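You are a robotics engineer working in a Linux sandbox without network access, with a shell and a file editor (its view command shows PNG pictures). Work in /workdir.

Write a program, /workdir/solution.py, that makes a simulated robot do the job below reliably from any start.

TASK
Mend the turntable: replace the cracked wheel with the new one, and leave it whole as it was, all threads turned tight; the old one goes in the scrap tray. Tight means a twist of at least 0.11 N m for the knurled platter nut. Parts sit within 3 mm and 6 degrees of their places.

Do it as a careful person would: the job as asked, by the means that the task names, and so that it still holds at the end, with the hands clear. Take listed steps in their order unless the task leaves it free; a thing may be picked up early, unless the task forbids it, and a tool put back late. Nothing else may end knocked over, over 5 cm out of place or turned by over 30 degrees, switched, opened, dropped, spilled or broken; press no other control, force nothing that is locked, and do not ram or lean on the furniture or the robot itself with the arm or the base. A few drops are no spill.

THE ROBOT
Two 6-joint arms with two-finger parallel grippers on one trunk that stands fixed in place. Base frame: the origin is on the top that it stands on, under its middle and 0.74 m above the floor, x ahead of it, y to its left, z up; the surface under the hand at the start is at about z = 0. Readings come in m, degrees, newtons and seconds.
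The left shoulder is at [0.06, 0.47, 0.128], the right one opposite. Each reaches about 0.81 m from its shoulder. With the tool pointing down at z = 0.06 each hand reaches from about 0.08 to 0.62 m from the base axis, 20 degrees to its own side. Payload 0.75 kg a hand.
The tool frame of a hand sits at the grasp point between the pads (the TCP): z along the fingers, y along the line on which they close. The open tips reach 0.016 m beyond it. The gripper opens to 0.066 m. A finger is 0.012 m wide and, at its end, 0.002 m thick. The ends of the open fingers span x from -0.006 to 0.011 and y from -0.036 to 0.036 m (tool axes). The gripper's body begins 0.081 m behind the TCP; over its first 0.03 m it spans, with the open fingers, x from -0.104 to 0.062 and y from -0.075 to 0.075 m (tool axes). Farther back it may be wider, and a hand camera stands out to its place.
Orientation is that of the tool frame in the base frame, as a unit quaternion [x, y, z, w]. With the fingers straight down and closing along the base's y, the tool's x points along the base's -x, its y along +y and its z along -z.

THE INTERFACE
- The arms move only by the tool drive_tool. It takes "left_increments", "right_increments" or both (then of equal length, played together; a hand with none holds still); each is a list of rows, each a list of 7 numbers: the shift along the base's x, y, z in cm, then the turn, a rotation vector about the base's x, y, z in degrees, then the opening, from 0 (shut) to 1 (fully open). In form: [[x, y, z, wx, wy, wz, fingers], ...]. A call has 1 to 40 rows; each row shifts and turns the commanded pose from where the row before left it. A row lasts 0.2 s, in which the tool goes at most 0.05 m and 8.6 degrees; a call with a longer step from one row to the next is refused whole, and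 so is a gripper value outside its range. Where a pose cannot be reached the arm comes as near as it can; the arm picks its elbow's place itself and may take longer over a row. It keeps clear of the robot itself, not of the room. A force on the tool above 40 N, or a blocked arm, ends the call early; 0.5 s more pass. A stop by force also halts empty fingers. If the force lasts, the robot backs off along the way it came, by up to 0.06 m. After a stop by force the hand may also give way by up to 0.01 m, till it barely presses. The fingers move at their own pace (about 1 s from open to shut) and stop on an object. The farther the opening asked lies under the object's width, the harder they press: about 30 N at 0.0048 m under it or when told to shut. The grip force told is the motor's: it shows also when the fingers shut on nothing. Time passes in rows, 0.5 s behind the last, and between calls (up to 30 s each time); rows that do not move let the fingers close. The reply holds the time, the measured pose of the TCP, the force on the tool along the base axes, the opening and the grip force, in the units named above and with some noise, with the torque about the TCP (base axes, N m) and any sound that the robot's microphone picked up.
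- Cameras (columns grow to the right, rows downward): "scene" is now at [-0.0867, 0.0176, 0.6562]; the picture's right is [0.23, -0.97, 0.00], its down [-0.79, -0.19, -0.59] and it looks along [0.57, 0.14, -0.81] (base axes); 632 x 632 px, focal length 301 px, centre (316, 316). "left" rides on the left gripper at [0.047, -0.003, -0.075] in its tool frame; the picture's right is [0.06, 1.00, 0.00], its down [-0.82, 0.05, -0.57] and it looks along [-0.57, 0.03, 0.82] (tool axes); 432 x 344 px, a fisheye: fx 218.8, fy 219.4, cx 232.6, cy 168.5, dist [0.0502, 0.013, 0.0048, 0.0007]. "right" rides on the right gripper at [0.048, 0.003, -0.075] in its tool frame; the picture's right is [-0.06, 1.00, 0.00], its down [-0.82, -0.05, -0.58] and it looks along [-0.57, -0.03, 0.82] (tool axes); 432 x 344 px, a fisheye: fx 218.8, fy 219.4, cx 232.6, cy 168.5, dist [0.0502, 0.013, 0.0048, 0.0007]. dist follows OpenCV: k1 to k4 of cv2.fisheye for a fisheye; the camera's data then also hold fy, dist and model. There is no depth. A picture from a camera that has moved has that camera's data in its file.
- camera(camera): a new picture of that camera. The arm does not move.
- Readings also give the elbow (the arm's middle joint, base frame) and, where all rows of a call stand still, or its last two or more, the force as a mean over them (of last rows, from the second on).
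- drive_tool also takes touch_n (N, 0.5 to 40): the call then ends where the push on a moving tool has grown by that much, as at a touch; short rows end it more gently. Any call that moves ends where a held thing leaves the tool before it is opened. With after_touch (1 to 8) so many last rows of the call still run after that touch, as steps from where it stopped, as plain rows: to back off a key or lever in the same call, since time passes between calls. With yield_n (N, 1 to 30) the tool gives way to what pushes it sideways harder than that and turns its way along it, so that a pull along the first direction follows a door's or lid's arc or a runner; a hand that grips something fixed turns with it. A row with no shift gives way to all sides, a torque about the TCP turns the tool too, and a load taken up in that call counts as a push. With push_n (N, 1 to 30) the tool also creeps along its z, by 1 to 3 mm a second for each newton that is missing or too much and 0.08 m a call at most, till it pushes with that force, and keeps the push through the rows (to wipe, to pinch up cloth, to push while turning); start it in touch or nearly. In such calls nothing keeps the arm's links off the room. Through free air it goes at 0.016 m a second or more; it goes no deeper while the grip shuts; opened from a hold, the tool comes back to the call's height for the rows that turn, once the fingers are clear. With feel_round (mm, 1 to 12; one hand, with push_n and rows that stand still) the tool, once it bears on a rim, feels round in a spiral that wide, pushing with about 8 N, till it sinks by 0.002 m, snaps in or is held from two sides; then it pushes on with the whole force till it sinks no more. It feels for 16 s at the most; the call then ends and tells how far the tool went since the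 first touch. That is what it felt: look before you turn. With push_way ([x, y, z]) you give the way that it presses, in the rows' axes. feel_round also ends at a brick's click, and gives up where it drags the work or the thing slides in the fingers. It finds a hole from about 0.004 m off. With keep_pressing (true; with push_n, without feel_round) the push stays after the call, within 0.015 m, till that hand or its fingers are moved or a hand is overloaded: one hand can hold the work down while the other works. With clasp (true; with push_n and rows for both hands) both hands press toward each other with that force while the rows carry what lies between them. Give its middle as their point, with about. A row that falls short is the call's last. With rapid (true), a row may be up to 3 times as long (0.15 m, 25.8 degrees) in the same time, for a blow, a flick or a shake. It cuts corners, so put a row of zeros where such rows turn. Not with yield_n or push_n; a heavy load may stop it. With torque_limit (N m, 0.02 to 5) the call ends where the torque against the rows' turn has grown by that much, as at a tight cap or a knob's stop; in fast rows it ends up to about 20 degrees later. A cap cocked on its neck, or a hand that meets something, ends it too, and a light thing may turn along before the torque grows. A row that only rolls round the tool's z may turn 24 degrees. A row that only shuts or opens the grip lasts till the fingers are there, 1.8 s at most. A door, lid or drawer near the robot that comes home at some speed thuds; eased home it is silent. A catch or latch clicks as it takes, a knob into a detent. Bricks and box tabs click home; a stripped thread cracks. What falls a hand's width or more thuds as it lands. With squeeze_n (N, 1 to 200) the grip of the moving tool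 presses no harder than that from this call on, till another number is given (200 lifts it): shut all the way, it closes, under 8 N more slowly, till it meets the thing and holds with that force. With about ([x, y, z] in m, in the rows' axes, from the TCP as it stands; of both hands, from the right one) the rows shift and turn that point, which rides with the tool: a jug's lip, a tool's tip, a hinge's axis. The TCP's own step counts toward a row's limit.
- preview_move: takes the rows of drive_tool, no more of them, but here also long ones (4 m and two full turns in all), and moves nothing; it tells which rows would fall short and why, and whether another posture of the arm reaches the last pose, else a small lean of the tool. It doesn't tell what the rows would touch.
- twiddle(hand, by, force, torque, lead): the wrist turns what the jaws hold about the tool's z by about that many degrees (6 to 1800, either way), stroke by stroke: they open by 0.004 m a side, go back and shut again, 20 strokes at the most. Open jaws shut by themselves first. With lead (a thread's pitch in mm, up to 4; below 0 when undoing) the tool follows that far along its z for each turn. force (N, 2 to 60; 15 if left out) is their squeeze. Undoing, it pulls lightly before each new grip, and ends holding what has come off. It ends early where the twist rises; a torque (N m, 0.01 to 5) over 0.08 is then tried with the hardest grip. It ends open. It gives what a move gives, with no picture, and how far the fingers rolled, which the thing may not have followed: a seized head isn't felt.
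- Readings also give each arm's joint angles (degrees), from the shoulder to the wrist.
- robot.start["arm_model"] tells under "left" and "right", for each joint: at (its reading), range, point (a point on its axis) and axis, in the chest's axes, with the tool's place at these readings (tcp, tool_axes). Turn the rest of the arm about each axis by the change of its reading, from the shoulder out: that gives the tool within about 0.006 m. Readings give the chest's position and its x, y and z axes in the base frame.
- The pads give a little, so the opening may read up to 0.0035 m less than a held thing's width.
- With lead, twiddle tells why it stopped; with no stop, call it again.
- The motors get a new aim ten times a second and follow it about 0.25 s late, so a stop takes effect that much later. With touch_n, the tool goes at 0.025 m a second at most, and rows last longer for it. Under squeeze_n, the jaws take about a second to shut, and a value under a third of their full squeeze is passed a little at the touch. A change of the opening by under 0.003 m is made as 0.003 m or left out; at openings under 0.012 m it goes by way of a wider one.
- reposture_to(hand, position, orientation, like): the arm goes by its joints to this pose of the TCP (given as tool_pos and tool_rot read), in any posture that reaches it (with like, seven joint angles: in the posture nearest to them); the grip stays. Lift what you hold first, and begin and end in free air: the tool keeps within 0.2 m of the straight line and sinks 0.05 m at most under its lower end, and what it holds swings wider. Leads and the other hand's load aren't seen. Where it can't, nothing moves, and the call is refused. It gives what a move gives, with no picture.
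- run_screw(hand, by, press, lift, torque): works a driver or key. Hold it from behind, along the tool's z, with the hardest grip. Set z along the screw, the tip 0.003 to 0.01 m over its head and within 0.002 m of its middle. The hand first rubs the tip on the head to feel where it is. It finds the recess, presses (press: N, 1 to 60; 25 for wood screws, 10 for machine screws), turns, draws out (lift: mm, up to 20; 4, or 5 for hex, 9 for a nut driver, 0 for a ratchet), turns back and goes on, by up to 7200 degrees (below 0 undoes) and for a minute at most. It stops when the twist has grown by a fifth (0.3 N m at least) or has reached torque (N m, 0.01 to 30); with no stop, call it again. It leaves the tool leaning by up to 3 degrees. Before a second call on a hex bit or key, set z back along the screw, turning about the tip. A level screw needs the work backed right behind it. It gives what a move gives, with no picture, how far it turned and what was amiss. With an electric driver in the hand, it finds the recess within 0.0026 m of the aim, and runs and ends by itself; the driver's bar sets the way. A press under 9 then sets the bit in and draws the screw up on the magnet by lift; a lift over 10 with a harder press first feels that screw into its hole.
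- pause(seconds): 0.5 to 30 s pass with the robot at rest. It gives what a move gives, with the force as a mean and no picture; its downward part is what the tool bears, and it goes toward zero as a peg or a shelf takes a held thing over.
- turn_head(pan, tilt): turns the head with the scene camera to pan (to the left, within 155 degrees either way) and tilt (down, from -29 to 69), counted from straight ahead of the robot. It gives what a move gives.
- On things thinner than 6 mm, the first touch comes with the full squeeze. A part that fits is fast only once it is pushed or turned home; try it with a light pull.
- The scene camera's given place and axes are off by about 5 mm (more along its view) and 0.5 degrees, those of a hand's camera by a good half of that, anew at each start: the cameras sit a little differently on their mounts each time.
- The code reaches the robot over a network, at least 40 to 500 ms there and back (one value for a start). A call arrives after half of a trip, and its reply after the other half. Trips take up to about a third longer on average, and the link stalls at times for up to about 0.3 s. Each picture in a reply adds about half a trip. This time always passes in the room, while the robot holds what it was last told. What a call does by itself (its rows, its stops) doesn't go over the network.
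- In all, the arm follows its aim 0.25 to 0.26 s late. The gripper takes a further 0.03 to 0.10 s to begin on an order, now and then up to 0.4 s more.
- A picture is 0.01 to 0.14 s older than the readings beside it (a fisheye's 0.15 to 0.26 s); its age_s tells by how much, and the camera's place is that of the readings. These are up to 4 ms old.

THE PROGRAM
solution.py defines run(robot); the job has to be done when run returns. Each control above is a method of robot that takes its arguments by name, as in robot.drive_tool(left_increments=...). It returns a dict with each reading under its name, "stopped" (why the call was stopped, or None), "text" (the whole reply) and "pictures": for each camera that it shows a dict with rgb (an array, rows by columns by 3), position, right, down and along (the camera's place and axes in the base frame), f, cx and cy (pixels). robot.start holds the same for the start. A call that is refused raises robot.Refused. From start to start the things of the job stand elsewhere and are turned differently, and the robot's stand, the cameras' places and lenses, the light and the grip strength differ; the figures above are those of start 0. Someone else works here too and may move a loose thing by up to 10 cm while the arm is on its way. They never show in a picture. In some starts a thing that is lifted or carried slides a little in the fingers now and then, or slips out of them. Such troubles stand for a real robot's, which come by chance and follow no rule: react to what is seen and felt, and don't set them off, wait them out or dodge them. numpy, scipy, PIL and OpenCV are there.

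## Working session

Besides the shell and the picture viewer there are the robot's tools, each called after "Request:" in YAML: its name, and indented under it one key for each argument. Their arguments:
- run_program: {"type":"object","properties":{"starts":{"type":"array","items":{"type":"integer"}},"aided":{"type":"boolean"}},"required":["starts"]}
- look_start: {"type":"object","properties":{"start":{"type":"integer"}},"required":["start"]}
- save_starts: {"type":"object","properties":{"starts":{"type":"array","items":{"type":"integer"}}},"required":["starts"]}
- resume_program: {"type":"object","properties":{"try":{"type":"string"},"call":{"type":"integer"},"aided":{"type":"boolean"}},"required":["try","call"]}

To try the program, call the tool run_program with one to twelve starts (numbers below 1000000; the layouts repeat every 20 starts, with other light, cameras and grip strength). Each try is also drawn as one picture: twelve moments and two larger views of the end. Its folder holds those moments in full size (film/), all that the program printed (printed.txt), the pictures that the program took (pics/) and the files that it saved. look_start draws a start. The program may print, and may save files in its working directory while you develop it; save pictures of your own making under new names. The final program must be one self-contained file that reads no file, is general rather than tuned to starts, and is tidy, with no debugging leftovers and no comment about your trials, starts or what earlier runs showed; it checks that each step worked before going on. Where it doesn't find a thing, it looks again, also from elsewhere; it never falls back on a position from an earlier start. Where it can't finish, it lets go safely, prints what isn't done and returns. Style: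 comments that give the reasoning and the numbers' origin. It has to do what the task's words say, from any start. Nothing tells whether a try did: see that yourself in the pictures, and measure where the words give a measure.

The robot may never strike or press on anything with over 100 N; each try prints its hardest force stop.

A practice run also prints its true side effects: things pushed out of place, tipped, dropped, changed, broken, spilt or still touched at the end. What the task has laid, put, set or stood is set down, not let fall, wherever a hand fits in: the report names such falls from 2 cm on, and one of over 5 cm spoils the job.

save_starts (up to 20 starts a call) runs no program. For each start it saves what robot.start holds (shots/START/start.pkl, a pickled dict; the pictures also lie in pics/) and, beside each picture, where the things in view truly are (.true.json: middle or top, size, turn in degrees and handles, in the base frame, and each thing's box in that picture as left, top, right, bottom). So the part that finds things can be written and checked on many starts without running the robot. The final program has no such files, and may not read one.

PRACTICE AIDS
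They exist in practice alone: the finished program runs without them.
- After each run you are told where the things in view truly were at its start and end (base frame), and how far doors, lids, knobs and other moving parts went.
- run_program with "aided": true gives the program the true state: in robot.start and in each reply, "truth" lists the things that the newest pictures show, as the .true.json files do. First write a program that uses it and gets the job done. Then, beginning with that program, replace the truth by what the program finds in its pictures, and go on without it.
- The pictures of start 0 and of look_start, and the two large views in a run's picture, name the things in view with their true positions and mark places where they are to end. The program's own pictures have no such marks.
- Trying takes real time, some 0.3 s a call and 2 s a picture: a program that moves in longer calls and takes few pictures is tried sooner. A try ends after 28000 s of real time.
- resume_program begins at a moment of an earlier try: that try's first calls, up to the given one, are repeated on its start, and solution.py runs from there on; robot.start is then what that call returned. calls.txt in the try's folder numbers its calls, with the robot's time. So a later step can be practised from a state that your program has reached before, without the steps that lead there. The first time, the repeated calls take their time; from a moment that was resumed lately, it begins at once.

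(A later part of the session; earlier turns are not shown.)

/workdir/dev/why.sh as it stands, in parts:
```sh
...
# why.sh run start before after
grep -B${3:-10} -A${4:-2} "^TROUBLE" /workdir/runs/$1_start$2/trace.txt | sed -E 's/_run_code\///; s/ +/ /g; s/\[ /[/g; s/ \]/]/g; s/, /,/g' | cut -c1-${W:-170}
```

Request:
run_program:
  starts: [2001,2409,3200,3302,3403,3505,3606,3708,3811,3913,4015,4117]
  aided: true

```text
start 2001: the program ran to its end; ended at 405 s after 253 calls; force stops 0; side effects: singles nut is still touched; picture: runs/020_start2001/film.png
truly, at the start (base frame, m): turntable case middle [0.215, 0.178, 0.057], turned -61.0 degrees; new wheel middle [0.151, -0.075, 0.004], turned 104.0 degrees; platter middle [0.203, 0.201, 0.084], turned -61.0 degrees; knurled platter nut middle [0.203, 0.201, 0.113], turned -61.0 degrees; scrap tray top [0.275, -0.165, 0.004], turned 114.0 degrees; scrap tray middle [0.275, -0.165, 0.011], turned 114.0 degrees; service leaflet middle [0.503, 0.102, 0.133], turned -92.0 degrees
truly, at the end (base frame, m): turntable case middle [0.215, 0.179, 0.057], turned -61.0 degrees; new wheel middle [0.151, -0.075, 0.004], turned 104.0 degrees; platter middle [0.202, 0.202, 0.084], turned -61.0 degrees; knurled platter nut middle [0.301, 0.485, 0.019], turned 40.0 degrees; scrap tray top [0.275, -0.165, 0.004], turned 114.0 degrees; scrap tray middle [0.275, -0.165, 0.011], turned 114.0 degrees; service leaflet middle [0.503, 0.102, 0.133], turned -92.0 degrees
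PLAN {('new wheel', 1): 0.047537414701098415, ('nut', 1): 0.030313665954588155} case
Trouble in remove_nut: the nut has slipped out of the fingers
Trouble in remove_nut: nothing takes the nut's weight
Trouble in remove_nut: nothing takes the nut's weight
Trouble in remove_nut: nothing takes the nut's weight
Trouble in put_away: nothing takes the nut's weight
Trouble in put_away: nothing takes the nut's weight
Trouble in put_away: nothing takes the nut's weight
Trouble in put_away: nothing takes the nut's weight
FAILED Trouble('gave up')

start 2409: the program ran to its end; ended at 199 s after 139 calls; force stops 0; side effects: none; picture: runs/020_start2409/film.png
truly, at the start (base frame, m): turntable case middle [0.343, 0.222, 0.057], turned -79.0 degrees; new wheel middle [0.321, 0.017, 0.004], turned -163.0 degrees; platter middle [0.338, 0.248, 0.084], turned -79.0 degrees; knurled platter nut middle [0.338, 0.248, 0.113], turned -79.0 degrees; scrap tray top [0.439, -0.084, 0.004], turned -99.0 degrees; scrap tray middle [0.439, -0.084, 0.011], turned -99.0 degrees
truly, at the end (base frame, m): turntable case middle [0.343, 0.222, 0.057], turned -79.0 degrees; new wheel middle [0.321, 0.017, 0.004], turned -163.0 degrees; platter middle [0.338, 0.247, 0.084], turned -77.0 degrees; knurled platter nut middle [0.31, 0.271, 0.093], turned 72.0 degrees; scrap tray top [0.439, -0.084, 0.004], turned -99.0 degrees; service leaflet middle [0.602, 0.214, 0.133], turned -92.0 degrees
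PLAN {('cap', 2): 0.04668665915056541, ('nut', 1): 0.024752978080164086} nut
Trouble in remove_nut: the nut has slipped out of the fingers
Trouble in remove_nut: the left hand has met something on its way down
Trouble in remove_nut: the left hand has met something on its way down
Trouble in remove_nut: the nut is not where it was
FAILED Trouble('gave up')

start 3200: the program ran to its end; ended at 1020 s after 657 calls; force stops 0; side effects: none; picture: runs/020_start3200/film.png
truly, at the start (base frame, m): turntable case middle [0.259, 0.189, 0.057], turned -43.0 degrees; new wheel middle [0.234, -0.153, 0.004], turned 145.0 degrees; platter middle [0.24, 0.206, 0.084], turned -43.0 degrees; knurled platter nut middle [0.24, 0.206, 0.113], turned -43.0 degrees; scrap tray top [0.419, -0.113, 0.004], turned -56.0 degrees; scrap tray middle [0.419, -0.113, 0.011], turned -56.0 degrees
truly, at the end (base frame, m): turntable case middle [0.259, 0.188, 0.057], turned -43.0 degrees; platter middle [0.24, 0.206, 0.084], turned -43.0 degrees; knurled platter nut middle [0.24, 0.206, 0.113], turned -6.0 degrees; cracked wheel middle [0.42, -0.116, 0.008], turned -61.0 degrees; scrap tray top [0.42, -0.112, 0.004], turned -56.0 degrees; scrap tray middle [0.42, -0.112, 0.011], turned -56.0 degrees
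PLAN {('cap', 1): 0.029178245368914814, ('nut', 1): 0.03221173462159389} case
Trouble in remove_nut: the nut has slipped out of the fingers
Trouble in remove_nut: the nut has slipped out of the fingers
Trouble in remove_cap: the cap has slipped out of the fingers
The nut is tight; the wrist read 0.21 N m.
END 657

start 3302: the program ran to its end; ended at 241 s after 153 calls; force stops 0; side effects: none; picture: runs/020_start3302/film.png
truly, at the start (base frame, m): turntable case middle [0.258, 0.226, 0.057], turned -87.0 degrees; new wheel middle [0.194, -0.049, 0.004], turned 106.0 degrees; platter middle [0.257, 0.252, 0.084], turned -87.0 degrees; knurled platter nut middle [0.257, 0.252, 0.113], turned -87.0 degrees; scrap tray top [0.359, -0.007, 0.004], turned 55.0 degrees; service leaflet middle [0.579, 0.154, 0.133], turned -83.0 degrees
truly, at the end (base frame, m): turntable case middle [0.258, 0.226, 0.057], turned -87.0 degrees; new wheel middle [0.194, -0.049, 0.004], turned 106.0 degrees; platter middle [0.257, 0.251, 0.084], turned -87.0 degrees; knurled platter nut middle [0.289, 0.29, 0.093], turned 104.0 degrees; scrap tray top [0.359, -0.007, 0.004], turned 55.0 degrees; service leaflet middle [0.579, 0.154, 0.133], turned -83.0 degrees
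PLAN {('nut', 2): 0.030410600101478957, ('nut', 1): 0.021741322990201577} nut
Trouble in remove_nut: the nut has slipped out of the fingers
Trouble in remove_nut: the fingers missed the nut
Trouble in remove_nut: the fingers missed the nut
Trouble in remove_nut: the fingers missed the nut
FAILED Trouble('gave up')

start 3403: the program ran to its end; ended at 1119 s after 661 calls; force stops 0; side effects: none; picture: runs/020_start3403/film.png
truly, at the start (base frame, m): turntable case middle [0.389, 0.087, 0.057], turned -84.0 degrees; new wheel middle [0.175, -0.154, 0.004], turned 60.0 degrees; platter middle [0.387, 0.113, 0.084], turned -84.0 degrees; knurled platter nut middle [0.387, 0.113, 0.113], turned -84.0 degrees; scrap tray top [0.356, -0.166, 0.004], turned -31.0 degrees; scrap tray middle [0.356, -0.166, 0.011], turned -31.0 degrees; service leaflet middle [0.662, 0.108, 0.133], turned -86.0 degrees
truly, at the end (base frame, m): turntable case middle [0.389, 0.087, 0.057], turned -84.0 degrees; platter middle [0.386, 0.113, 0.084], turned -91.0 degrees; knurled platter nut middle [0.386, 0.113, 0.113], turned 8.0 degrees; cracked wheel middle [0.355, -0.169, 0.008], turned -32.0 degrees; scrap tray top [0.356, -0.166, 0.004], turned -31.0 degrees; scrap tray middle [0.356, -0.166, 0.011], turned -31.0 degrees
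PLAN {('nut', 2): 0.02243649217070924, ('cap', 1): 0.03069035583625611} nut
Trouble in remove_cap: the cap has slipped out of the fingers
Trouble in start_nut: the nut has slipped out of the fingers
The nut is tight; the wrist read 0.21 N m.
END 661

start 3505: the program ran to its end; ended at 853 s after 536 calls; force stops 0; side effects: none; picture: runs/020_start3505/film.png
truly, at the start (base frame, m): turntable case middle [0.26, 0.121, 0.057], turned -85.0 degrees; new wheel middle [0.261, -0.193, 0.004], turned -26.0 degrees; platter middle [0.257, 0.147, 0.084], turned -85.0 degrees; knurled platter nut middle [0.257, 0.147, 0.113], turned -85.0 degrees; scrap tray top [0.431, -0.101, 0.004], turned -91.0 degrees; scrap tray middle [0.431, -0.101, 0.011], turned -91.0 degrees; service leaflet middle [0.651, 0.155, 0.133], turned -82.0 degrees
truly, at the end (base frame, m): 
PLAN {('new wheel', 1): 0.03442717908629497, ('nut', 1): 0.049360338713225885} nut
Trouble in remove_nut: the nut has slipped out of the fingers
Trouble in fit_wheel: the new wheel has slipped out of the fingers
Trouble in start_nut: the nut is not where it was
Trouble in start_nut: the nut does not take the thread
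Trouble in start_nut: the nut does not take the thread
Trouble in start_nut: the nut does not take the thread
FAILED Trouble('gave up')

start 3606: the program ran to its end; ended at 909 s after 654 calls; force stops 0; side effects: none; picture: runs/020_start3606/film.png
truly, at the start (base frame, m): turntable case middle [0.295, 0.064, 0.057], turned -94.0 degrees; new wheel middle [0.162, -0.176, 0.004], turned 48.0 degrees; platter middle [0.297, 0.09, 0.084], turned -94.0 degrees; knurled platter nut middle [0.297, 0.09, 0.113], turned -94.0 degrees; scrap tray top [0.325, -0.198, 0.004], turned -64.0 degrees; scrap tray middle [0.325, -0.198, 0.011], turned -64.0 degrees; service leaflet middle [0.602, -0.111, 0.133], turned -90.0 degrees
truly, at the end (base frame, m): turntable case middle [0.295, 0.064, 0.057], turned -94.0 degrees; platter middle [0.297, 0.09, 0.084], turned -97.0 degrees; knurled platter nut middle [0.297, 0.09, 0.113], turned -16.0 degrees; cracked wheel middle [0.325, -0.198, 0.008], turned -34.0 degrees; scrap tray top [0.325, -0.198, 0.004], turned -64.0 degrees; scrap tray middle [0.325, -0.198, 0.011], turned -64.0 degrees
PLAN {('cap', 1): 0.029480947298270582, ('cap', 2): 0.04122600451962706} case
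Trouble in remove_cap: the cap has slipped out of the fingers
Trouble in remove_cap: the cap has slipped out of the fingers
The nut is tight; the wrist read 0.22 N m.
END 654

start 3708: the program ran to its end; ended at 774 s after 508 calls; force stops 1, the hardest at 40 N; side effects: none; picture: runs/020_start3708/film.png
truly, at the start (base frame, m): turntable case middle [0.27, 0.054, 0.057], turned -142.0 degrees; new wheel middle [0.262, -0.293, 0.004], turned -149.0 degrees; platter middle [0.291, 0.07, 0.084], turned -142.0 degrees; knurled platter nut middle [0.291, 0.07, 0.113], turned -142.0 degrees; scrap tray top [0.378, -0.281, 0.004], turned -71.0 degrees; scrap tray middle [0.378, -0.281, 0.011], turned -71.0 degrees; service leaflet middle [0.591, 0.052, 0.133], turned -92.0 degrees
truly, at the end (base frame, m): turntable case middle [0.27, 0.054, 0.057], turned -142.0 degrees; new wheel middle [0.291, 0.129, 0.065], turned 143.0 degrees; platter middle [0.342, 0.47, 0.022], turned -77.0 degrees; wheel cap middle [0.284, 0.378, 0.005], turned -22.0 degrees; knurled platter nut middle [0.298, 0.279, 0.007], turned -143.0 degrees; cracked wheel middle [0.375, -0.275, 0.008], turned -75.0 degrees; scrap tray top [0.377, -0.279, 0.004], turned -71.0 degrees; scrap tray middle [0.377, -0.279, 0.011], turned -71.0 degrees
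PLAN {('cap', 1): 0.04999636722754132, ('nut', 1): 0.03053353259463449} platter
Trouble in remove_nut: the nut has slipped out of the fingers
Trouble in remove_cap: the cap has slipped out of the fingers
Trouble in fit_cap: the cap is not where it was
Trouble in fit_cap: stopped in row 4 (left hand): the force on the tool passed its limit at 40 N (the readings are from after the stop); the commanded pose is now the measured one
Trouble in fit_cap: the cap does not go on its pin
Trouble in fit_cap: the cap does not go on its pin
FAILED Trouble('gave up')

start 3811: the program ran to its end; ended at 986 s after 612 calls; force stops 0; side effects: none; picture: runs/020_start3811/film.png
truly, at the start (base frame, m): turntable case middle [0.386, 0.093, 0.057], turned -87.0 degrees; new wheel middle [0.33, -0.13, 0.004], turned 149.0 degrees; platter middle [0.385, 0.119, 0.084], turned -87.0 degrees; knurled platter nut middle [0.385, 0.119, 0.113], turned -87.0 degrees; scrap tray top [0.184, -0.067, 0.004], turned 0.0 degrees; scrap tray middle [0.184, -0.067, 0.011], turned 0.0 degrees; service leaflet middle [0.645, -0.043, 0.133], turned -87.0 degrees
truly, at the end (base frame, m): turntable case middle [0.386, 0.093, 0.057], turned -87.0 degrees; platter middle [0.384, 0.119, 0.084], turned -91.0 degrees; knurled platter nut middle [0.385, 0.119, 0.113], turned -37.0 degrees; cracked wheel middle [0.183, -0.065, 0.008], turned 1.0 degrees; scrap tray top [0.184, -0.067, 0.004], turned 0.0 degrees
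PLAN {('cap', 1): 0.04226723275302783, ('cap', 2): 0.04810073977260307} nut
Trouble in remove_cap: the cap has slipped out of the fingers
Trouble in fit_cap: the cap has slipped out of the fingers
Trouble in start_nut: the nut is not where it was
The nut is tight; the wrist read 0.22 N m.
END 612

start 3913: the program ran to its end; ended at 198 s after 140 calls; force stops 0; side effects: none; picture: runs/020_start3913/film.png
truly, at the start (base frame, m): turntable case middle [0.281, 0.156, 0.057], turned -156.0 degrees; new wheel middle [0.306, -0.066, 0.004], turned 123.0 degrees; platter middle [0.305, 0.166, 0.084], turned -156.0 degrees; knurled platter nut middle [0.305, 0.166, 0.113], turned -156.0 degrees; scrap tray top [0.339, -0.203, 0.004], turned -120.0 degrees; scrap tray middle [0.339, -0.203, 0.011], turned -120.0 degrees; service leaflet middle [0.596, 0.045, 0.133], turned -99.0 degrees
truly, at the end (base frame, m): turntable case middle [0.281, 0.156, 0.057], turned -156.0 degrees; new wheel middle [0.306, -0.066, 0.004], turned 123.0 degrees; platter middle [0.305, 0.166, 0.084], turned -147.0 degrees; knurled platter nut middle [0.286, 0.214, 0.093], turned -180.0 degrees; scrap tray top [0.339, -0.203, 0.004], turned -120.0 degrees; scrap tray middle [0.339, -0.203, 0.011], turned -120.0 degrees
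PLAN {('nut', 1): 0.04669759279288968, ('nut', 2): 0.048949001281117115} case
Trouble in remove_nut: the nut has slipped out of the fingers
Trouble in remove_nut: the nut is not where it was
Trouble in remove_nut: the left hand has met something on its way down
Trouble in remove_nut: the nut is not where it was
FAILED Trouble('gave up')

start 4015: the program ran to its end; ended at 704 s after 443 calls; force stops 1, the hardest at 40 N; side effects: none; picture: runs/020_start4015/film.png
truly, at the start (base frame, m): turntable case middle [0.252, 0.259, 0.057], turned -126.0 degrees; new wheel middle [0.349, 0.059, 0.004], turned 92.0 degrees; platter middle [0.267, 0.28, 0.084], turned -126.0 degrees; knurled platter nut middle [0.267, 0.28, 0.113], turned -126.0 degrees; scrap tray top [0.181, -0.021, 0.004], turned -24.0 degrees; service leaflet middle [0.58, 0.194, 0.133], turned -83.0 degrees
truly, at the end (base frame, m): turntable case middle [0.252, 0.259, 0.057], turned -126.0 degrees; new wheel middle [0.251, 0.337, 0.065], turned -85.0 degrees; platter middle [0.436, 0.588, 0.022], turned -57.0 degrees; wheel cap middle [0.411, 0.477, 0.005], turned 13.0 degrees; knurled platter nut middle [0.362, 0.465, 0.007], turned 158.0 degrees; cracked wheel middle [0.181, -0.019, 0.008], turned -8.0 degrees; scrap tray top [0.181, -0.021, 0.004], turned -24.0 degrees; service leaflet middle [0.58, 0.194, 0.133], turned -83.0 degrees
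PLAN {('cap', 1): 0.022305331319136618, ('nut', 2): 0.026993602777190234} platter
Trouble in remove_cap: the cap has slipped out of the fingers
Trouble in fit_cap: stopped in row 4 (left hand): the force on the tool passed its limit at 40 N (the readings are from after the stop); the commanded pose is now the measured one
Trouble in fit_cap: the cap does not go on its pin
Trouble in fit_cap: the cap does not go on its pin
Trouble in fit_cap: the cap does not go on its pin
FAILED Trouble('gave up')

start 4117: the program ran to its end; ended at 920 s after 665 calls; force stops 0; side effects: none; picture: runs/020_start4117/film.png
truly, at the start (base frame, m): turntable case middle [0.263, 0.265, 0.057], turned -75.0 degrees; new wheel middle [0.403, -0.009, 0.004], turned -168.0 degrees; platter middle [0.257, 0.29, 0.084], turned -75.0 degrees; knurled platter nut middle [0.257, 0.29, 0.113], turned -75.0 degrees; scrap tray top [0.281, -0.121, 0.004], turned -77.0 degrees; service leaflet middle [0.562, 0.21, 0.133], turned -85.0 degrees; scrap tray middle [0.281, -0.121, 0.011], turned -77.0 degrees
truly, at the end (base frame, m): turntable case middle [0.263, 0.265, 0.057], turned -75.0 degrees; platter middle [0.256, 0.289, 0.084], turned -75.0 degrees; knurled platter nut middle [0.256, 0.29, 0.113], turned -29.0 degrees; cracked wheel middle [0.282, -0.118, 0.008], turned -34.0 degrees; scrap tray top [0.281, -0.121, 0.004], turned -77.0 degrees; service leaflet middle [0.562, 0.21, 0.133], turned -85.0 degrees; scrap tray middle [0.281, -0.121, 0.011], turned -77.0 degrees
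PLAN {('cap', 1): 0.039499171001677505, ('nut', 2): 0.03266074803456638} tray
Trouble in remove_cap: the cap has slipped out of the fingers
Trouble in scrap_wheel: the tray is not where it was
Trouble in start_nut: the nut has slipped out of the fingers
The nut is tight; the wrist read 0.20 N m.
END 665
```

```bash
cd /workdir && for s in 2001 2409 3200 3302 3403 3505 3606 3708 3811 3913 4015 4117; do echo "== $s"; awk '/INJECT drop/{print; split($0,a,"\x27"); name=a[2]; c=0} /TRUTH/{ if (name!="" && index($0,name)>0 && c<1) {print; c++} }' runs/020_start$s/trace.txt | sed -E 's/ +/ /g'; done
```

```text
== 2001
INJECT drop ('nut', 1) 34
 TRUTH knurled platter nut (0.203, 0.201, 0.119) -9.0 0
== 2409
INJECT drop ('nut', 1) 30
 TRUTH knurled platter nut (0.311, 0.272, 0.093) 71.0 180
== 3200
INJECT drop ('nut', 1) 33
 TRUTH knurled platter nut (0.24, 0.206, 0.119) -4.0 0
INJECT drop ('cap', 1) 39
 TRUTH wheel cap (0.181, 0.196, 0.075) -47.0 0
== 3302
INJECT drop ('nut', 1) 26
 TRUTH knurled platter nut (0.249, 0.255, 0.118) -51.0 41
== 3403
INJECT drop ('cap', 1) 31
 TRUTH wheel cap (0.336, 0.141, 0.09) -85.0 2
INJECT drop ('nut', 2) 26
 TRUTH knurled platter nut (0.351, 0.29, 0.007) -158.0 0
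== 3505
INJECT drop ('nut', 1) 31
 TRUTH knurled platter nut (0.271, 0.224, 0.09) 33.0 178
INJECT drop ('new wheel', 1) 38
 TRUTH new wheel (0.207, 0.179, 0.065) -153.0 0
== 3606
INJECT drop ('cap', 1) 30
 TRUTH wheel cap (0.252, 0.129, 0.075) -87.0 0
INJECT drop ('cap', 2) 54
 TRUTH wheel cap (0.219, 0.16, 0.063) -69.0 0
== 3708
INJECT drop ('nut', 1) 37
 TRUTH knurled platter nut (0.252, 0.071, 0.093) -101.0 180
INJECT drop ('cap', 1) 58
 TRUTH wheel cap (0.324, 0.138, 0.065) -80.0 88
== 3811
INJECT drop ('cap', 1) 44
 TRUTH wheel cap (0.335, 0.153, 0.075) -87.0 0
INJECT drop ('cap', 2) 59
 TRUTH wheel cap (0.434, 0.176, 0.063) -72.0 0
== 3913
INJECT drop ('nut', 1) 32
 TRUTH knurled platter nut (0.293, 0.217, 0.093) 171.0 180
== 4015
INJECT drop ('cap', 1) 25
 TRUTH wheel cap (0.289, 0.329, 0.065) -91.0 88
== 4117
INJECT drop ('cap', 1) 50
 TRUTH wheel cap (0.201, 0.313, 0.075) -71.0 0
INJECT drop ('nut', 2) 41
 TRUTH knurled platter nut (0.3, 0.485, 0.007) 158.0 0
```

```bash
cd /workdir && grep -l "left the tool" runs/*/trace.txt runs/*/printed.txt 2>/dev/null; for f in $(grep -l "left the tool" runs/*/trace.txt); do echo "== $f"; grep -B3 "left the tool" $f | sed -E 's/ +/ /g' | cut -c1-150; done; ls runs | sed 's/_start.*//' | uniq -c | tr '\n' ' '
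```

```text
runs/008_start5/trace.txt
runs/014_start0/trace.txt
runs/014_start3/trace.txt
runs/014_start5/trace.txt
runs/015_start14/trace.txt
runs/018_start516/trace.txt
runs/018_start718/trace.txt
runs/019_start2102/trace.txt
runs/020_start3200/trace.txt
runs/005_start0/printed.txt
runs/014_start0/printed.txt
runs/015_start14/printed.txt
== runs/008_start5/trace.txt
 creep miss [ 0.1 0.58 -0.68]
 115 198.1 L remove_nut/unscrew/roll n=14 p=[253.8 145.2 127.8] F=[2.8, -5.8, -0.1] Tz=0.0 w=32.3 q6=-160.7 
 116 199.7 L remove_nut/unscrew/open n=1 p=[254.5 145.5 127.8] F=[3.2, -6.3, -0.2] Tz=0.0 w=5.3 q6=-160.9 
 117 201.2 L remove_nut/unscrew/roll n=14 p=[256.9 150.5 127.9] F=[-0.2, -2.0, 1.3] Tz=-0.01 w=0.0 q6=-103.7 stopped in row 3 (left hand): the held th
== runs/014_start0/trace.txt
 TRUTH platter (0.364, 0.514, 0.031) 23.0 0
 fit 82 0.85 moved [ 0.28 -0.08 -0.13] [0.21 0.64 0. ]
 held True platter [ 2.26 0.16 45.16] tilt [0.53 0.27] off seat [-122.43 312.04 -52.63]
 366 715.8 L slide_on/travel/arrive n=40 p=[368.4 514.2 161.8] F=[0.4, 0.3, 0.5] Tz=-0.03 w=0.0 q6=-0.4 stopped in row 9 (left hand): the held thing l
TROUBLE stopped in row 9 (left hand): the held thing left the tool; the commanded pose is now the measured one ['fit_platter', 'fit_loosely', 'slide_o
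== runs/014_start3/trace.txt
 475 825.8 L _run_module_as_main/extra/roll_to n=14 p=[382.8 107. 127.9] F=[2.6, -1.9, 0.1] Tz=0.01 w=34.2 q6=161.6 
 476 827.7 L _run_module_as_main/extra/open n=1 p=[383.7 108.6 125.2] F=[1.1, -1.2, -0.3] Tz=-0.01 w=22.7 q6=161.7 {'squeeze_n': 8} 
 477 829.9 L extra/strokes/roll_to n=5 p=[372.2 108.9 126.5] F=[-9.4, 7.7, 0.2] Tz=0.09 w=17.1 q6=55.0 
 478 832.3 L extra/strokes/roll_to n=5 p=[383.7 117.1 128. ] F=[-1.6, 2.4, -1.2] Tz=-0.01 w=0.0 q6=-25.2 stopped in row 4 (left hand): the held thing 
== runs/014_start5/trace.txt
 426 672.4 L _run_module_as_main/extra/roll_to n=14 p=[254.5 144.5 123.4] F=[0.3, -1.2, -0.2] Tz=-0.03 w=33.5 q6=161.2 
 427 673.8 L _run_module_as_main/extra/open n=1 p=[254.4 144.5 123.4] F=[2.3, -3.4, -0.9] Tz=0.04 w=22.5 q6=161.8 {'squeeze_n': 8} 
 428 675.4 L extra/strokes/roll_to n=5 p=[243.5 144.8 123.7] F=[-5.9, 4.5, 4.2] Tz=0.17 w=20.5 q6=56.0 
 429 677.6 L extra/strokes/roll_to n=5 p=[259. 152.8 124.5] F=[1.1, 0.8, 1.7] Tz=0.04 w=0.0 q6=-23.3 stopped in row 4 (left hand): the held thing left
== runs/015_start14/trace.txt
 314 542.0 R _run_module_as_main/recover/open n=1 p=[ 307.4 -468.7 228.1] F=[3.4, 1.3, 0.6] Tz=0.0 w=65.9 q6=1.4 
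 315 542.8 R _run_module_as_main/recover/anchor n=0 p=[ 306.9 -468.5 228.7] F=[3.0, 0.7, 1.3] Tz=-0.03 w=65.9 q6=1.4 
 HEARD 'snap, thud'
 316 546.6 L recover/withdraw/go n=40 p=[190.5 241.2 188.2] F=[0.3, 0.3, -0.8] Tz=-0.01 w=0.0 q6=-108.8 stopped in row 14 (left hand): the held thing 
TROUBLE stopped in row 14 (left hand): the held thing left the tool; the commanded pose is now the measured one ['recover', 'withdraw', 'go', 'drive']
== runs/018_start516/trace.txt
 83 148.9 L take/reach_round/creep n=2 p=[181.3 32.6 107. ] F=[1.0, -2.0, 3.2] Tz=0.05 w=54.1 q6=1.9 
 creep miss [ 0.17 -0.58 -0.75]
 84 150.7 L take/grip/open n=1 p=[182.1 32.8 107.1] F=[-0.5, 3.6, 3.3] Tz=0.01 w=36.5 q6=2.1 
 85 153.4 L take/rise/go n=12 p=[182. 33.2 155.5] F=[-1.5, 4.7, -1.7] Tz=0.0 w=0.0 q6=2.3 stopped in row 9 (left hand): the held thing left the tool; 
== runs/018_start718/trace.txt
 TRUTH platter (0.333, 0.477, 0.034) 0.0 1
 fit 84 0.85 moved [-0.3 -0.5 -0.47] [ 0.02 0.85 -0. ]
 held True platter [ 0.63 -0.35 41.89] tilt [0.89 1.05] off seat [-264.84 242.21 -49.01]
 310 485.9 L slide_on/travel/arrive n=40 p=[335.2 479.8 115.2] F=[2.7, -0.6, 0.9] Tz=0.05 w=0.0 q6=0.6 stopped in row 6 (left hand): the held thing le
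== runs/019_start2102/trace.txt
 133 269.7 L take/reach_round/creep n=2 p=[212.2 293.1 78.8] F=[0.5, -0.2, 3.5] Tz=0.05 w=56.1 q6=-125.5 
 creep miss [-0.48 0.17 0.84]
 134 271.8 L take/grip/open n=1 p=[211.5 293.2 78.2] F=[1.3, -2.4, 4.3] Tz=-0.03 w=38.9 q6=-125.4 
 135 274.1 L take/rise/go n=6 p=[210.6 293.9 105.6] F=[1.0, -1.2, 0.0] Tz=-0.02 w=0.0 q6=-125.0 stopped in row 6 (left hand): the held thing left the 
== runs/020_start3200/trace.txt
 89 154.0 L unscrew/relax/play2 n=3 p=[238.9 206.7 128.1] F=[1.3, -1.8, 0.5] Tz=-0.01 w=39.7 q6=-2.1 
 90 156.2 L roll_to/roll_by/play2 n=7 p=[238.8 206.6 128.1] F=[1.2, -1.1, 1.0] Tz=-0.01 w=39.7 q6=-161.8 
 91 157.5 L grip/open/play2 n=1 p=[239.7 206.4 128.4] F=[1.6, -1.8, 0.3] Tz=0.0 w=21.5 q6=-162.0 
 92 159.8 L roll_to/roll_by/play2 n=14 p=[252.6 221.4 127.6] F=[1.9, -2.4, 1.0] Tz=0.0 w=0.0 q6=-24.6 stopped in row 7 (left hand): the held thing lef
      1 002       1 003       1 004       1 005       6 006       4 007       4 008       2 009       1 010       4 011       6 012       1 013       8 014      12 015       1 016       1 017      12 018      12 019      12 020 
```

```bash
cd /workdir && f(){ awk -v a="$2" -v n="$3" 'index($0,a)>0 && !s {s=1} s && c++<n' runs/020_start$1/trace.txt | grep -v "^        fit\|_recover/" | sed -E 's/_run_code\///; s/ +/ /g; s/\[ /[/g; s/ \]/]/g; s/, /,/g' | cut -c1-${W:-165}; }; echo; f 2001 "INJECT drop" 95
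```

```text
INJECT drop ('nut',1) 34
 63 118.5 L play2/open/play2 n=1 p=[206.7 197. 156.] F=[0.4,-0.5,-2.6] Tz=-0.01 w=32.5 q6=161.5 
 64 119.9 L play2/open/play2 n=1 p=[206.8 196.9 156.5] F=[0.7,-1.1,-4.1] Tz=0.02 w=0.0 q6=161.5 
TROUBLE the nut has slipped out of the fingers ['remove_nut','park','set_down','travel','arrive','drive','play2']
 -- recover
 65 121.3 L recover/relax/play2 n=3 p=[207.1 196.7 160.1] F=[0.5,-0.9,-3.7] Tz=-0.03 w=0.0 q6=161.7 
 66 122.6 L recover/open/play2 n=1 p=[206.9 196.7 160.9] F=[1.4,-2.8,-0.7] Tz=0.01 w=16.0 q6=161.8 
 67 124.0 R recover/relax/play2 n=3 p=[308.7 -471.1 229.6] F=[-1.1,0.5,1.6] Tz=-0.01 w=66.0 q6=-0.2 
 68 125.1 R recover/open/play2 n=1 p=[308.7 -471.3 229.6] F=[-1.8,-0.3,1.6] Tz=0.02 w=66.0 q6=-0.2 
 70 134.8 L withdraw/go/play2 n=39 p=[291. 489.4 235.8] F=[-4.0,-1.2,-3.2] Tz=0.01 w=16.0 q6=-2.7 
 TRUTH knurled platter nut (0.203,0.201,0.119) -9.0 0
 73 cam scene is_seated/locate/overview
 74 139.6 L overlook/open/play2 n=1 p=[290.5 489.9 235.9] F=[-1.2,-0.1,-2.5] Tz=-0.03 w=65.8 q6=-2.9 
 75 144.0 L travel/arrive/play2 n=18 p=[175.8 280.9 194.4] F=[1.5,1.1,3.2] Tz=-0.02 w=65.8 q6=1.5 
 76 145.3 L arrive/creep/play2 n=2 p=[175.3 280. 190.8] F=[0.7,0.1,2.7] Tz=0.02 w=65.8 q6=1.7 
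 creep miss [0.51 0.48 -0.25]
 77 cam left is_seated/locate/see_part
 part nut
 78 146.9 L overlook/open/play2 n=1 p=[175.3 280. 190.7] F=[0.5,-1.0,3.2] Tz=-0.02 w=65.8 q6=1.7 
 79 151.0 L travel/arrive/play2 n=16 p=[132.6 114.6 193.4] F=[0.0,0.6,2.1] Tz=0.02 w=65.8 q6=1.1 
 80 152.2 L arrive/creep/play2 n=2 p=[132.5 113.6 190.5] F=[0.3,0.4,2.0] Tz=0.0 w=65.8 q6=0.9 
 creep miss [-0.84 0.34 0.08]
 81 cam left is_seated/locate/see_part
 part nut [213.5 185.04 86.] in tool [67.08 89.85 79.95] dz -23.5
 82 154.3 L reach_round/open/play2 n=1 p=[132.5 113.7 190.3] F=[0.2,-0.1,1.7] Tz=-0.01 w=39.8 q6=0.8 
 83 157.3 L travel/arrive/play2 n=11 p=[204.9 199.7 172.4] F=[-0.9,0.5,2.3] Tz=0.0 w=39.8 q6=11.2 
 84 158.6 L arrive/creep/play2 n=2 p=[205.1 199.6 167.4] F=[1.2,-1.0,2.3] Tz=0.01 w=39.8 q6=11.2 
 creep miss [-0.3 0.37 -0.39]
 85 cam left take/reach_round/see_part
 part nut [214.64 184.05 86.] in tool [-0.93 0.3 54.15] dz -26.7
 86 161.2 L reach_round/creep/play2 n=6 p=[205.7 198.1 137.1] F=[-0.7,-1.2,2.8] Tz=0.03 w=39.8 q6=11.3 
 creep miss [0.06 0.67 0.7]
 87 cam left take/reach_round/see_part
 part nut [214.85 184.1 86.] in tool [0.38 0.52 23.92] dz -26.6
 88 163.0 L reach_round/creep/play2 n=2 p=[205. 199.5 133.1] F=[0.0,-1.0,2.0] Tz=0.0 w=39.8 q6=11.3 
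 89 164.3 L reach_round/creep/play2 n=2 p=[205.4 199. 131.5] F=[0.6,-1.4,2.8] Tz=-0.01 w=39.8 q6=11.4 
 creep miss [0.51 -0.22 2.18]
 90 165.7 L grip/open/play2 n=1 p=[205.6 199. 131.6] F=[0.9,-1.4,1.0] Tz=0.0 w=23.0 q6=11.5 
 91 167.4 L rise/go/play2 n=4 p=[205.8 199.7 145.8] F=[-0.9,-1.4,-5.0] Tz=-0.02 w=22.8 q6=10.6 
 92 cam left remove_nut/park/fetch
 TRUTH turntable case (0.215,0.179,0.057) -61.0 0
 TRUTH platter (0.202,0.202,0.084) -61.0 0
 TRUTH knurled platter nut (0.203,0.201,0.132) -10.0 1
 held True nut [-0.23 -0.03 19.39] tilt [-0.4 1.04] off seat [30.86 5.9 -6.29]
 free_spot nut [310. 385. 0.]
 93 176.0 L travel/arrive/play2 n=36 p=[296.9 403.5 69.6] F=[0.8,-0.9,2.9] Tz=0.06 w=22.8 q6=18.0 
 94 177.2 L arrive/creep/play2 n=2 p=[294.4 402.7 66.2] F=[0.6,1.2,3.2] Tz=0.05 w=22.8 q6=18.2 
 creep miss [0.23 -0.24 0.24]
 95 cam left remove_nut/park/set_down
 TRUTH knurled platter nut (0.293,0.402,0.052) 43.0 1
 held True nut [-0.88 0. 21.2] tilt [-0.08 0.53] off seat [-96.13 188.53 -87.64]
 96 179.2 L set_down/creep/play2 n=3 p=[294. 401.4 56.6] F=[0.3,-0.6,2.2] Tz=0.02 w=22.8 q6=18.2 
 creep miss [-0.17 0.8 -0.38]
 97 180.5 L set_down/press/play2 n=2 p=[294. 401.2 54.6] F=[-0.2,-0.6,3.0] Tz=0.03 w=22.8 q6=18.2 
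 98 181.8 L set_down/press/play2 n=2 p=[293.8 401.6 52.4] F=[0.7,-0.3,2.3] Tz=0.02 w=22.8 q6=18.2 
 99 183.0 L set_down/press/play2 n=2 p=[293.9 401.3 50.3] F=[0.2,0.2,2.9] Tz=0.06 w=22.8 q6=18.2 
 100 184.3 L set_down/press/play2 n=2 p=[293.8 401.3 48.8] F=[0.4,0.2,2.3] Tz=0.07 w=22.8 q6=18.2 
 101 185.5 L set_down/press/play2 n=2 p=[293.9 401.2 46.2] F=[1.2,1.3,2.2] Tz=0.05 w=22.8 q6=18.3 
 102 186.8 L set_down/press/play2 n=2 p=[293.9 401.3 44.9] F=[0.1,-0.7,2.8] Tz=0.06 w=22.8 q6=18.3 
 103 188.0 L set_down/press/play2 n=2 p=[293.8 401. 42.5] F=[-0.1,0.8,3.2] Tz=0.06 w=22.8 q6=18.4 
 104 189.2 L set_down/press/play2 n=2 p=[294.1 401.3 40.8] F=[0.4,0.5,2.3] Tz=0.01 w=22.8 q6=18.4 
 105 190.5 L set_down/press/play2 n=2 p=[294.4 401.2 39.4] F=[0.4,-0.1,3.6] Tz=0.05 w=22.8 q6=18.4 
 106 191.7 L set_down/press/play2 n=2 p=[294.5 401. 37.1] F=[1.5,0.7,1.7] Tz=0.08 w=22.8 q6=18.5 
 107 193.0 L set_down/press/play2 n=2 p=[294.4 400.8 35.5] F=[0.8,-1.0,2.5] Tz=0.04 w=22.8 q6=18.5 
 108 194.2 L set_down/press/play2 n=2 p=[294.3 400.7 32.6] F=[0.5,-0.4,2.5] Tz=0.07 w=22.8 q6=18.5 
 press False at [309.55 384.05 5.56] goal [309.55 384.05 5.56]
TROUBLE nothing takes the nut's weight ['remove_nut','park','set_down']
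 -- recover
 109 195.7 L recover/relax/play2 n=3 p=[294. 400.3 32.6] F=[-2.1,0.0,-2.2] Tz=-0.04 w=22.8 q6=18.4 
 110 197.1 R recover/relax/play2 n=3 p=[310.5 -471.5 227.] F=[-4.6,0.1,-1.9] Tz=-0.04 w=66.0 q6=-0.1 
 111 198.2 R recover/open/play2 n=1 p=[310.6 -471.5 226.9] F=[-4.2,0.3,-1.6] Tz=-0.01 w=66.0 q6=-0.1 
 113 203.7 L withdraw/go/play2 n=18 p=[288.3 486.9 258.2] F=[-1.7,0.4,-4.7] Tz=-0.01 w=22.8 q6=-3.1 
 TRUTH knurled platter nut (0.289,0.486,0.244) 42.0 1
 116 cam left remove_nut/park/fetch
 held True nut [-1.06 -0.03 21.32] tilt [-0.17 0.28] off seat [-169.24 227.45 104.46]
 free_spot nut [310. 385. 0.]
 117 211.8 L travel/arrive/play2 n=21 p=[295.9 403.8 68.6] F=[0.0,-0.2,2.9] Tz=0.06 w=22.8 q6=18.2 
 118 213.0 L arrive/creep/play2 n=2 p=[294.5 402.4 67.7] F=[-0.3,0.8,2.3] Tz=-0.01 w=22.8 q6=18.2 
 creep miss [-0.74 0.1 0.63]
 119 cam left remove_nut/park/set_down
```

```bash
cd /workdir && cat > dev/seg.sh <<'E'
#!/bin/bash
# seg.sh run start pattern lines
awk -v a="$3" -v n="$4" 'index($0,a)>0 && !s {s=1} s' /workdir/runs/$1_start$2/trace.txt | grep -v "^        fit\|recover/\|creep miss\|/withdraw/\|withdraw/go\|travel/arrive\|arrive/creep" | sed -E 's/_run_code\///; s/\/play2//; s/ +/ /g; s/\[ /[/g; s/ \]/]/g; s/, /,/g' | cut -c1-${W:-165} | head -$4
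E
chmod +x dev/seg.sh; dev/seg.sh 020 3200 "INJECT drop" 45; echo; dev/seg.sh 020 2409 "INJECT drop" 40
```

```text
INJECT drop ('nut',1) 33
 64 113.2 L play2/open n=1 p=[238.5 206.2 154.2] F=[0.9,-1.7,0.9] Tz=0.0 w=32.2 q6=162.3 
 65 114.6 L play2/open n=1 p=[238.5 206.2 154.2] F=[0.8,-1.2,0.6] Tz=0.0 w=0.0 q6=162.3 
TROUBLE the nut has slipped out of the fingers ['remove_nut','park','set_down','travel','arrive','drive','play2']
 -- recover
 TRUTH knurled platter nut (0.24,0.206,0.119) -4.0 0
 74 cam scene is_seated/locate/overview
 75 133.5 L overlook/open n=1 p=[329.2 457. 238.9] F=[0.9,-0.1,1.3] Tz=-0.02 w=65.5 q6=1.4 
 78 cam left is_seated/locate/see_part
 part nut [227.92 211.84 105.6] in tool [-20.61 -4.69 84.3] dz -0.1
 81 cam left remove_nut/unscrew/see_case
 case [247.38 193.99] -42.3 tool in case [-17.16 0.39 180.58] tilt [0. 0.03] offs [-0. 0.12 0.12 -0.6 -0.08 0.47] shift [-12.69 3.67 -0.01]
 82 144.9 L reach_round/open n=1 p=[245.8 200.7 181.9] F=[-0.4,-1.0,3.7] Tz=0.0 w=39.7 q6=-2.3 
 85 cam left reach_round/see_part/see_case
 case [247.38 193.99] -42.3 tool in case [-25.95 -0.3 162.21] tilt [-0.26 -0.01] offs [-0. 0.13 0.12 -0.62 -0.04 0.43] shift [-12.45 3.58 -0.16]
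 part nut [227.92 211.84 105.6] in tool [0.29 0.35 56.61] dz -0.2
 86 150.9 L reach_round/creep n=7 p=[238.3 206.7 131.9] F=[1.0,-0.2,3.1] Tz=0.02 w=39.7 q6=-2.0 
 87 cam left reach_round/see_part/see_case
 case [247.38 193.99] -42.3 tool in case [-27.06 -0.19 130.39] tilt [0.23 0.07] offs [-0. 0.13 0.12 -0.56 0. 0.37] shift [-12.21 3.79 -0.16]
 part nut [227.92 211.84 105.6] in tool [-0.48 0.39 24.79] dz -0.2
 88 152.7 L reach_round/creep n=2 p=[238.6 206.5 128.1] F=[0.6,-0.3,3.2] Tz=0.01 w=39.7 q6=-2.1 
 89 154.0 L unscrew/relax n=3 p=[238.9 206.7 128.1] F=[1.3,-1.8,0.5] Tz=-0.01 w=39.7 q6=-2.1 
 90 156.2 L roll_to/roll_by n=7 p=[238.8 206.6 128.1] F=[1.2,-1.1,1.0] Tz=-0.01 w=39.7 q6=-161.8 
 91 157.5 L grip/open n=1 p=[239.7 206.4 128.4] F=[1.6,-1.8,0.3] Tz=0.0 w=21.5 q6=-162.0 
 92 159.8 L roll_to/roll_by n=14 p=[252.6 221.4 127.6] F=[1.9,-2.4,1.0] Tz=0.0 w=0.0 q6=-24.6 stopped in row 7 (left hand): the held thing left the tool; the command
TROUBLE the nut has slipped out of the fingers ['remove_nut','unscrew','roll_to','roll_by','play2','play']
 -- recover
 TRUTH turntable case (0.259,0.188,0.057) -43.0 0
 TRUTH knurled platter nut (0.24,0.206,0.118) -58.0 0
 104 cam left remove_nut/unscrew/see_case
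 case [247.33 193.45] -42.3 tool in case [-26.87 0.37 181.39] tilt [0.1 -0.03] offs [-0. 0.13 0.12 -0.61 -0.04 0.39] shift [-12.79 3.51 0.22]
 105 190.0 L reach_round/open n=1 p=[238.5 206.1 181.8] F=[0.8,-1.5,3.8] Tz=0.02 w=40.0 q6=-2.1 
 108 cam left reach_round/see_part/see_case
 case [247.33 193.45] -42.3 tool in case [-25.94 -0.03 162.05] tilt [-0.07 0.03] offs [-0. 0.13 0.12 -0.59 -0.02 0.36] shift [-12.08 3.42 -0.1]
 part nut [227.87 211.3 105.6] in tool [0.4 0. 56.45] dz -0.1
 109 196.0 L reach_round/creep n=7 p=[238.4 206.2 131.9] F=[1.1,0.5,3.9] Tz=-0.01 w=40.0 q6=-2.3 
 110 cam left reach_round/see_part/see_case
 case [247.33 193.45] -42.3 tool in case [-26.77 -0.19 130.38] tilt [0.27 0.07] offs [-0. 0.13 0.12 -0.57 -0.04 0.32] shift [-12.27 3.68 -0.18]
 part nut [227.87 211.3 105.6] in tool [-0.17 0.32 24.78] dz -0.2
 111 197.8 L reach_round/creep n=2 p=[238.7 205.8 127.6] F=[1.5,-1.5,4.2] Tz=0.01 w=40.0 q6=-2.3 
 112 199.1 L unscrew/relax n=3 p=[239. 206.4 127.6] F=[1.0,-0.9,-0.3] Tz=0.02 w=40.0 q6=-2.3 
 113 201.2 L roll_to/roll_by n=7 p=[238.6 206.3 127.6] F=[0.4,-1.2,0.4] Tz=-0.03 w=40.0 q6=-161.6 
 114 202.6 L grip/open n=1 p=[238.7 206.4 127.6] F=[1.2,-0.7,1.1] Tz=-0.03 w=21.2 q6=-161.8 
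 115 206.1 L roll_to/roll_by n=14 p=[239.3 206.4 127.9] F=[1.1,-1.6,0.2] Tz=0.0 w=21.2 q6=161.3 
 116 207.3 L unscrew/open n=1 p=[239.3 206.4 127.9] F=[2.7,-3.0,0.3] Tz=0.01 w=34.2 q6=161.8 

INJECT drop ('nut',1) 30
 62 101.9 L play2/open n=1 p=[334.5 250.2 152.8] F=[1.1,-1.3,-3.8] Tz=0.02 w=32.5 q6=162.2 
 63 103.1 L play2/open n=1 p=[334.7 250.5 153.5] F=[1.5,-1.0,-2.5] Tz=0.01 w=0.0 q6=162.2 
TROUBLE the nut has slipped out of the fingers ['remove_nut','park','set_down','travel','arrive','drive','play2']
 -- recover
 TRUTH knurled platter nut (0.311,0.272,0.093) 71.0 180
 72 cam scene is_seated/locate/overview
 73 115.6 L overlook/open n=1 p=[312.2 477.5 243.2] F=[3.9,0.2,0.4] Tz=0.05 w=65.7 q6=-3.3 
 76 cam left is_seated/locate/see_part
 part nut [309.98 260.6 86.] in tool [-45.52 -3.35 101.98] dz -1.1
 77 121.7 L reach_round/open n=1 p=[274.1 303.7 189.7] F=[0.0,0.1,1.3] Tz=-0.03 w=39.7 q6=-3.7 
 80 cam left take/reach_round/see_part
 part nut [314.55 258.24 86.] in tool [-4.45 2.31 64.73] dz 6.3
 84 cam left take/reach_round/see_part
 part nut [316.41 256.62 86.] in tool [-4.31 0.65 43.7] dz 9.8
 88 cam left take/reach_round/see_part
 part nut [316.06 257.05 86.] in tool [-0.39 0.39 38.81] dz 8.7
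 89 136.6 L reach_round/creep n=4 p=[314. 268.6 104.3] F=[0.5,0.3,1.9] Tz=0.01 w=39.7 q6=-2.5 
 90 137.6 L reach_round/creep n=2 p=[312.7 268.6 102.1] F=[0.8,-0.6,3.3] Tz=0.0 w=39.7 q6=-2.5 
 91 cam left take/reach_round/see_part
 TRUTH knurled platter nut (0.31,0.272,0.092) 71.0 180
 part nut [317.43 256.27 86.] in tool [-1.66 0.83 25.95] dz 10.6
 92 139.0 L reach_round/creep n=2 p=[312.9 268.4 101.2] F=[-5.8,5.2,15.0] Tz=-0.04 w=39.7 q6=-2.6 
TROUBLE the left hand has met something on its way down ['remove_nut','park','fetch','take','reach_round','creep']
 -- recover
 TRUTH platter (0.338,0.247,0.084) -78.0 0
 TRUTH knurled platter nut (0.31,0.271,0.093) 72.0 180
 101 151.1 L reach_round/open n=1 p=[310.5 478. 221.3] F=[0.9,0.3,-2.4] Tz=-0.01 w=39.7 q6=-3.9 
 104 cam left take/reach_round/see_part
 part nut [314.98 258.19 86.] in tool [3.66 -0.69 52.67] dz 7.8
 107 cam left take/reach_round/see_part
 part nut [316.01 256.6 86.] in tool [-1.29 -0.16 44.55] dz 9.6
 108 161.7 L reach_round/creep n=5 p=[312.9 268.9 101.2] F=[0.2,1.3,5.2] Tz=0.0 w=39.7 q6=-3.4 
 109 cam left take/reach_round/see_part
 TRUTH platter (0.338,0.247,0.084) -78.0 2
 TRUTH knurled platter nut (0.31,0.272,0.091) 72.0 178
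 part nut [316.78 256.43 86.] in tool [-1.13 0.34 24.97] dz 10.6
 110 163.1 L reach_round/creep n=2 p=[313.3 268.6 101.] F=[-6.5,5.3,19.0] Tz=-0.05 w=39.7 q6=-3.7 
TROUBLE the left hand has met something on its way down ['remove_nut','park','fetch','take','reach_round','creep']
 -- recover
```

```bash
cd /workdir && cat dev/mont.py | head -30; ls runs/020_start2409/fit_00{80,84,88,91}* runs/020_start3302/fit_* | tail -32 | tr '\n' ' '; dev/seg.sh 020 3302 "INJECT drop" 30
```

```text
import sys, cv2, numpy as np, glob
def mont(files, out, cols=3, sc=1.5, rot=False, crop=None):
    ims=[]
    for f in files:
        im=cv2.imread(f) if isinstance(f,str) else f
        if crop: im=im[crop[1]:crop[3],crop[0]:crop[2]]
        if rot: im=im[::-1,::-1]
        im=cv2.resize(im,None,fx=sc,fy=sc,interpolation=cv2.INTER_CUBIC)
        if isinstance(f,str): cv2.putText(im,f.split('/')[-1][:-4],(4,16),0,0.5,(0,255,0),1)
        ims.append(im)
    h=max(i.shape[0] for i in ims); w=max(i.shape[1] for i in ims)
    ims=[cv2.copyMakeBorder(i,0,h-i.shape[0],0,w-i.shape[1],0) for i in ims]
    while len(ims)%cols: ims.append(np.zeros_like(ims[0]))
    cv2.imwrite(out,np.vstack([np.hstack(ims[i:i+cols]) for i in range(0,len(ims),cols)]))
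if __name__=='__main__':
    import argparse
    a=argparse.ArgumentParser(); a.add_argument('files',nargs='+'); a.add_argument('-o',default='/workdir/pics/m.png'); a.add_argument('-c',type=int,default=3); a.add_argument('-s',type=float,default=1.5); a.add_argument('-r',action='store_true'); a.add_argument('-k',type=int,nargs=4)
    a=a.parse_args(); mont(a.files,a.o,a.c,a.s,a.r,a.k)
runs/020_start2409/fit_0080_010.jpg runs/020_start2409/fit_0084_011.jpg runs/020_start2409/fit_0088_012.jpg runs/020_start2409/fit_0091_013.jpg runs/020_start3302/fit_0004_001.jpg runs/020_start3302/fit_0011_002.jpg runs/020_start3302/fit_0018_003.jpg runs/020_start3302/fit_0021_004.jpg runs/020_start3302/fit_0025_005.jpg runs/020_start3302/fit_0027_006.jpg runs/020_start3302/fit_0061_007.jpg runs/020_start3302/fit_0073_008.jpg runs/020_start3302/fit_0078_009.jpg runs/020_start3302/fit_0081_010.jpg runs/020_start3302/fit_0085_011.jpg runs/020_start3302/fit_0087_012.jpg runs/020_start3302/fit_0104_013.jpg runs/020_start3302/fit_0107_014.jpg runs/020_start3302/fit_0111_015.jpg runs/020_start3302/fit_0113_016.jpg runs/020_start3302/fit_0127_017.jpg runs/020_start3302/fit_0130_018.jpg runs/020_start3302/fit_0134_019.jpg runs/020_start3302/fit_0136_020.jpg runs/020_start3302/fit_0151_021.jpg INJECT drop ('nut',1) 26
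 63 100.7 L play2/open n=1 p=[261.6 258.6 147.4] F=[0.3,0.9,-0.8] Tz=-0.02 w=32.0 q6=161.0 
 64 101.9 L play2/open n=1 p=[261.7 258.7 147.4] F=[-0.4,0.5,-0.6] Tz=-0.01 w=0.0 q6=161.0 
TROUBLE the nut has slipped out of the fingers ['remove_nut','park','set_down','travel','arrive','drive','play2']
 -- recover
 TRUTH knurled platter nut (0.249,0.255,0.118) -51.0 41
 74 cam scene is_seated/locate/overview
 75 120.3 L overlook/open n=1 p=[313.6 468.9 236.] F=[-2.5,0.4,-2.5] Tz=-0.01 w=66.0 q6=2.4 
 78 cam left is_seated/locate/see_part
 part nut [249.94 255.98 105.6] in tool [-31.37 2.22 84.48] dz -0.2
 81 cam left remove_nut/unscrew/see_case
 case [251.23 229.61] -87.0 tool in case [-26.47 0.75 180.24] tilt [0.29 0.09] offs [0. -0.06 -0.07 2.32 -2.6 -0.17] shift [-12.65 9.94 -0.11]
 82 130.7 L reach_round/open n=1 p=[262.3 257.9 180.] F=[1.4,-0.6,2.8] Tz=-0.02 w=39.8 q6=-0.6 
 85 cam left reach_round/see_part/see_case
 case [251.23 229.61] -87.0 tool in case [-25.83 -0.25 162.1] tilt [-0.23 0.02] offs [-0. -0.05 -0.06 2.29 -2.53 -0.18] shift [-12.39 8.85 -0.34]
 part nut [249.94 255.98 105.6] in tool [0.06 0.47 56.51] dz -0.3
 86 136.3 L reach_round/creep n=7 p=[261.9 257.9 130.2] F=[1.5,-0.7,3.2] Tz=0.0 w=39.8 q6=-0.4 
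 87 cam left reach_round/see_part/see_case
 case [251.23 229.61] -87.0 tool in case [-25.63 -0.24 130.1] tilt [-0.16 -0.06] offs [-0. -0.04 -0.06 2.36 -2.5 -0.13] shift [-12.41 9.19 -0.21]
 part nut [249.94 255.98 105.6] in tool [0.33 0.72 24.5] dz -0.2
 88 137.7 L reach_round/creep n=2 p=[261.6 259. 126.3] F=[0.0,-0.9,4.1] Tz=0.01 w=39.8 q6=-0.4 
 89 138.9 L unscrew/relax n=3 p=[261.8 258.8 126.] F=[0.8,-1.2,-1.5] Tz=0.01 w=39.8 q6=-0.4 
 90 140.9 L roll_to/roll_by n=7 p=[262. 257.8 125.9] F=[2.5,-2.5,0.2] Tz=0.01 w=39.8 q6=-161.6 
 91 142.1 L grip/open n=1 p=[262. 257.8 125.9] F=[3.1,-3.6,0.9] Tz=0.0 w=21.1 q6=-161.8 
 92 145.5 L roll_to/roll_by n=14 p=[261.8 258. 126.2] F=[2.1,-3.5,0.8] Tz=-0.02 w=21.1 q6=161.3 
 93 146.5 L unscrew/open n=1 p=[261.7 258. 126.1] F=[2.5,-3.4,0.9] Tz=-0.01 w=34.3 q6=161.7 
 94 149.9 L roll_to/roll_by n=14 p=[262.2 258.8 126.4] F=[1.6,-2.1,-0.3] Tz=0.0 w=34.3 q6=-161.1 
 95 151.1 L grip/open n=1 p=[262.4 259. 126.4] F=[1.5,-1.4,1.0] Tz=0.03 w=5.1 q6=-161.4 
TROUBLE the fingers missed the nut ['remove_nut','unscrew','grip2','grip']
 -- recover
```

```bash
cd /workdir && ls runs/020_start2409/pics | tail -14 | tr '\n' ' '; python3 dev/mont.py runs/020_start2409/fit_0027* runs/020_start2409/fit_0080* runs/020_start2409/fit_0088* runs/020_start2409/fit_0091* runs/020_start3302/fit_0085* runs/020_start3302/fit_0134* -c 3 -s 0.9 -k 230 130 730 600
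```

```text
146_left.json 146_left.png 150_left.json 150_left.png 153_left.json 153_left.png 154_left.json 154_left.png 163_scene.json 163_scene.png 164_left.json 164_left.png 165_scene.json 165_scene.png 
```

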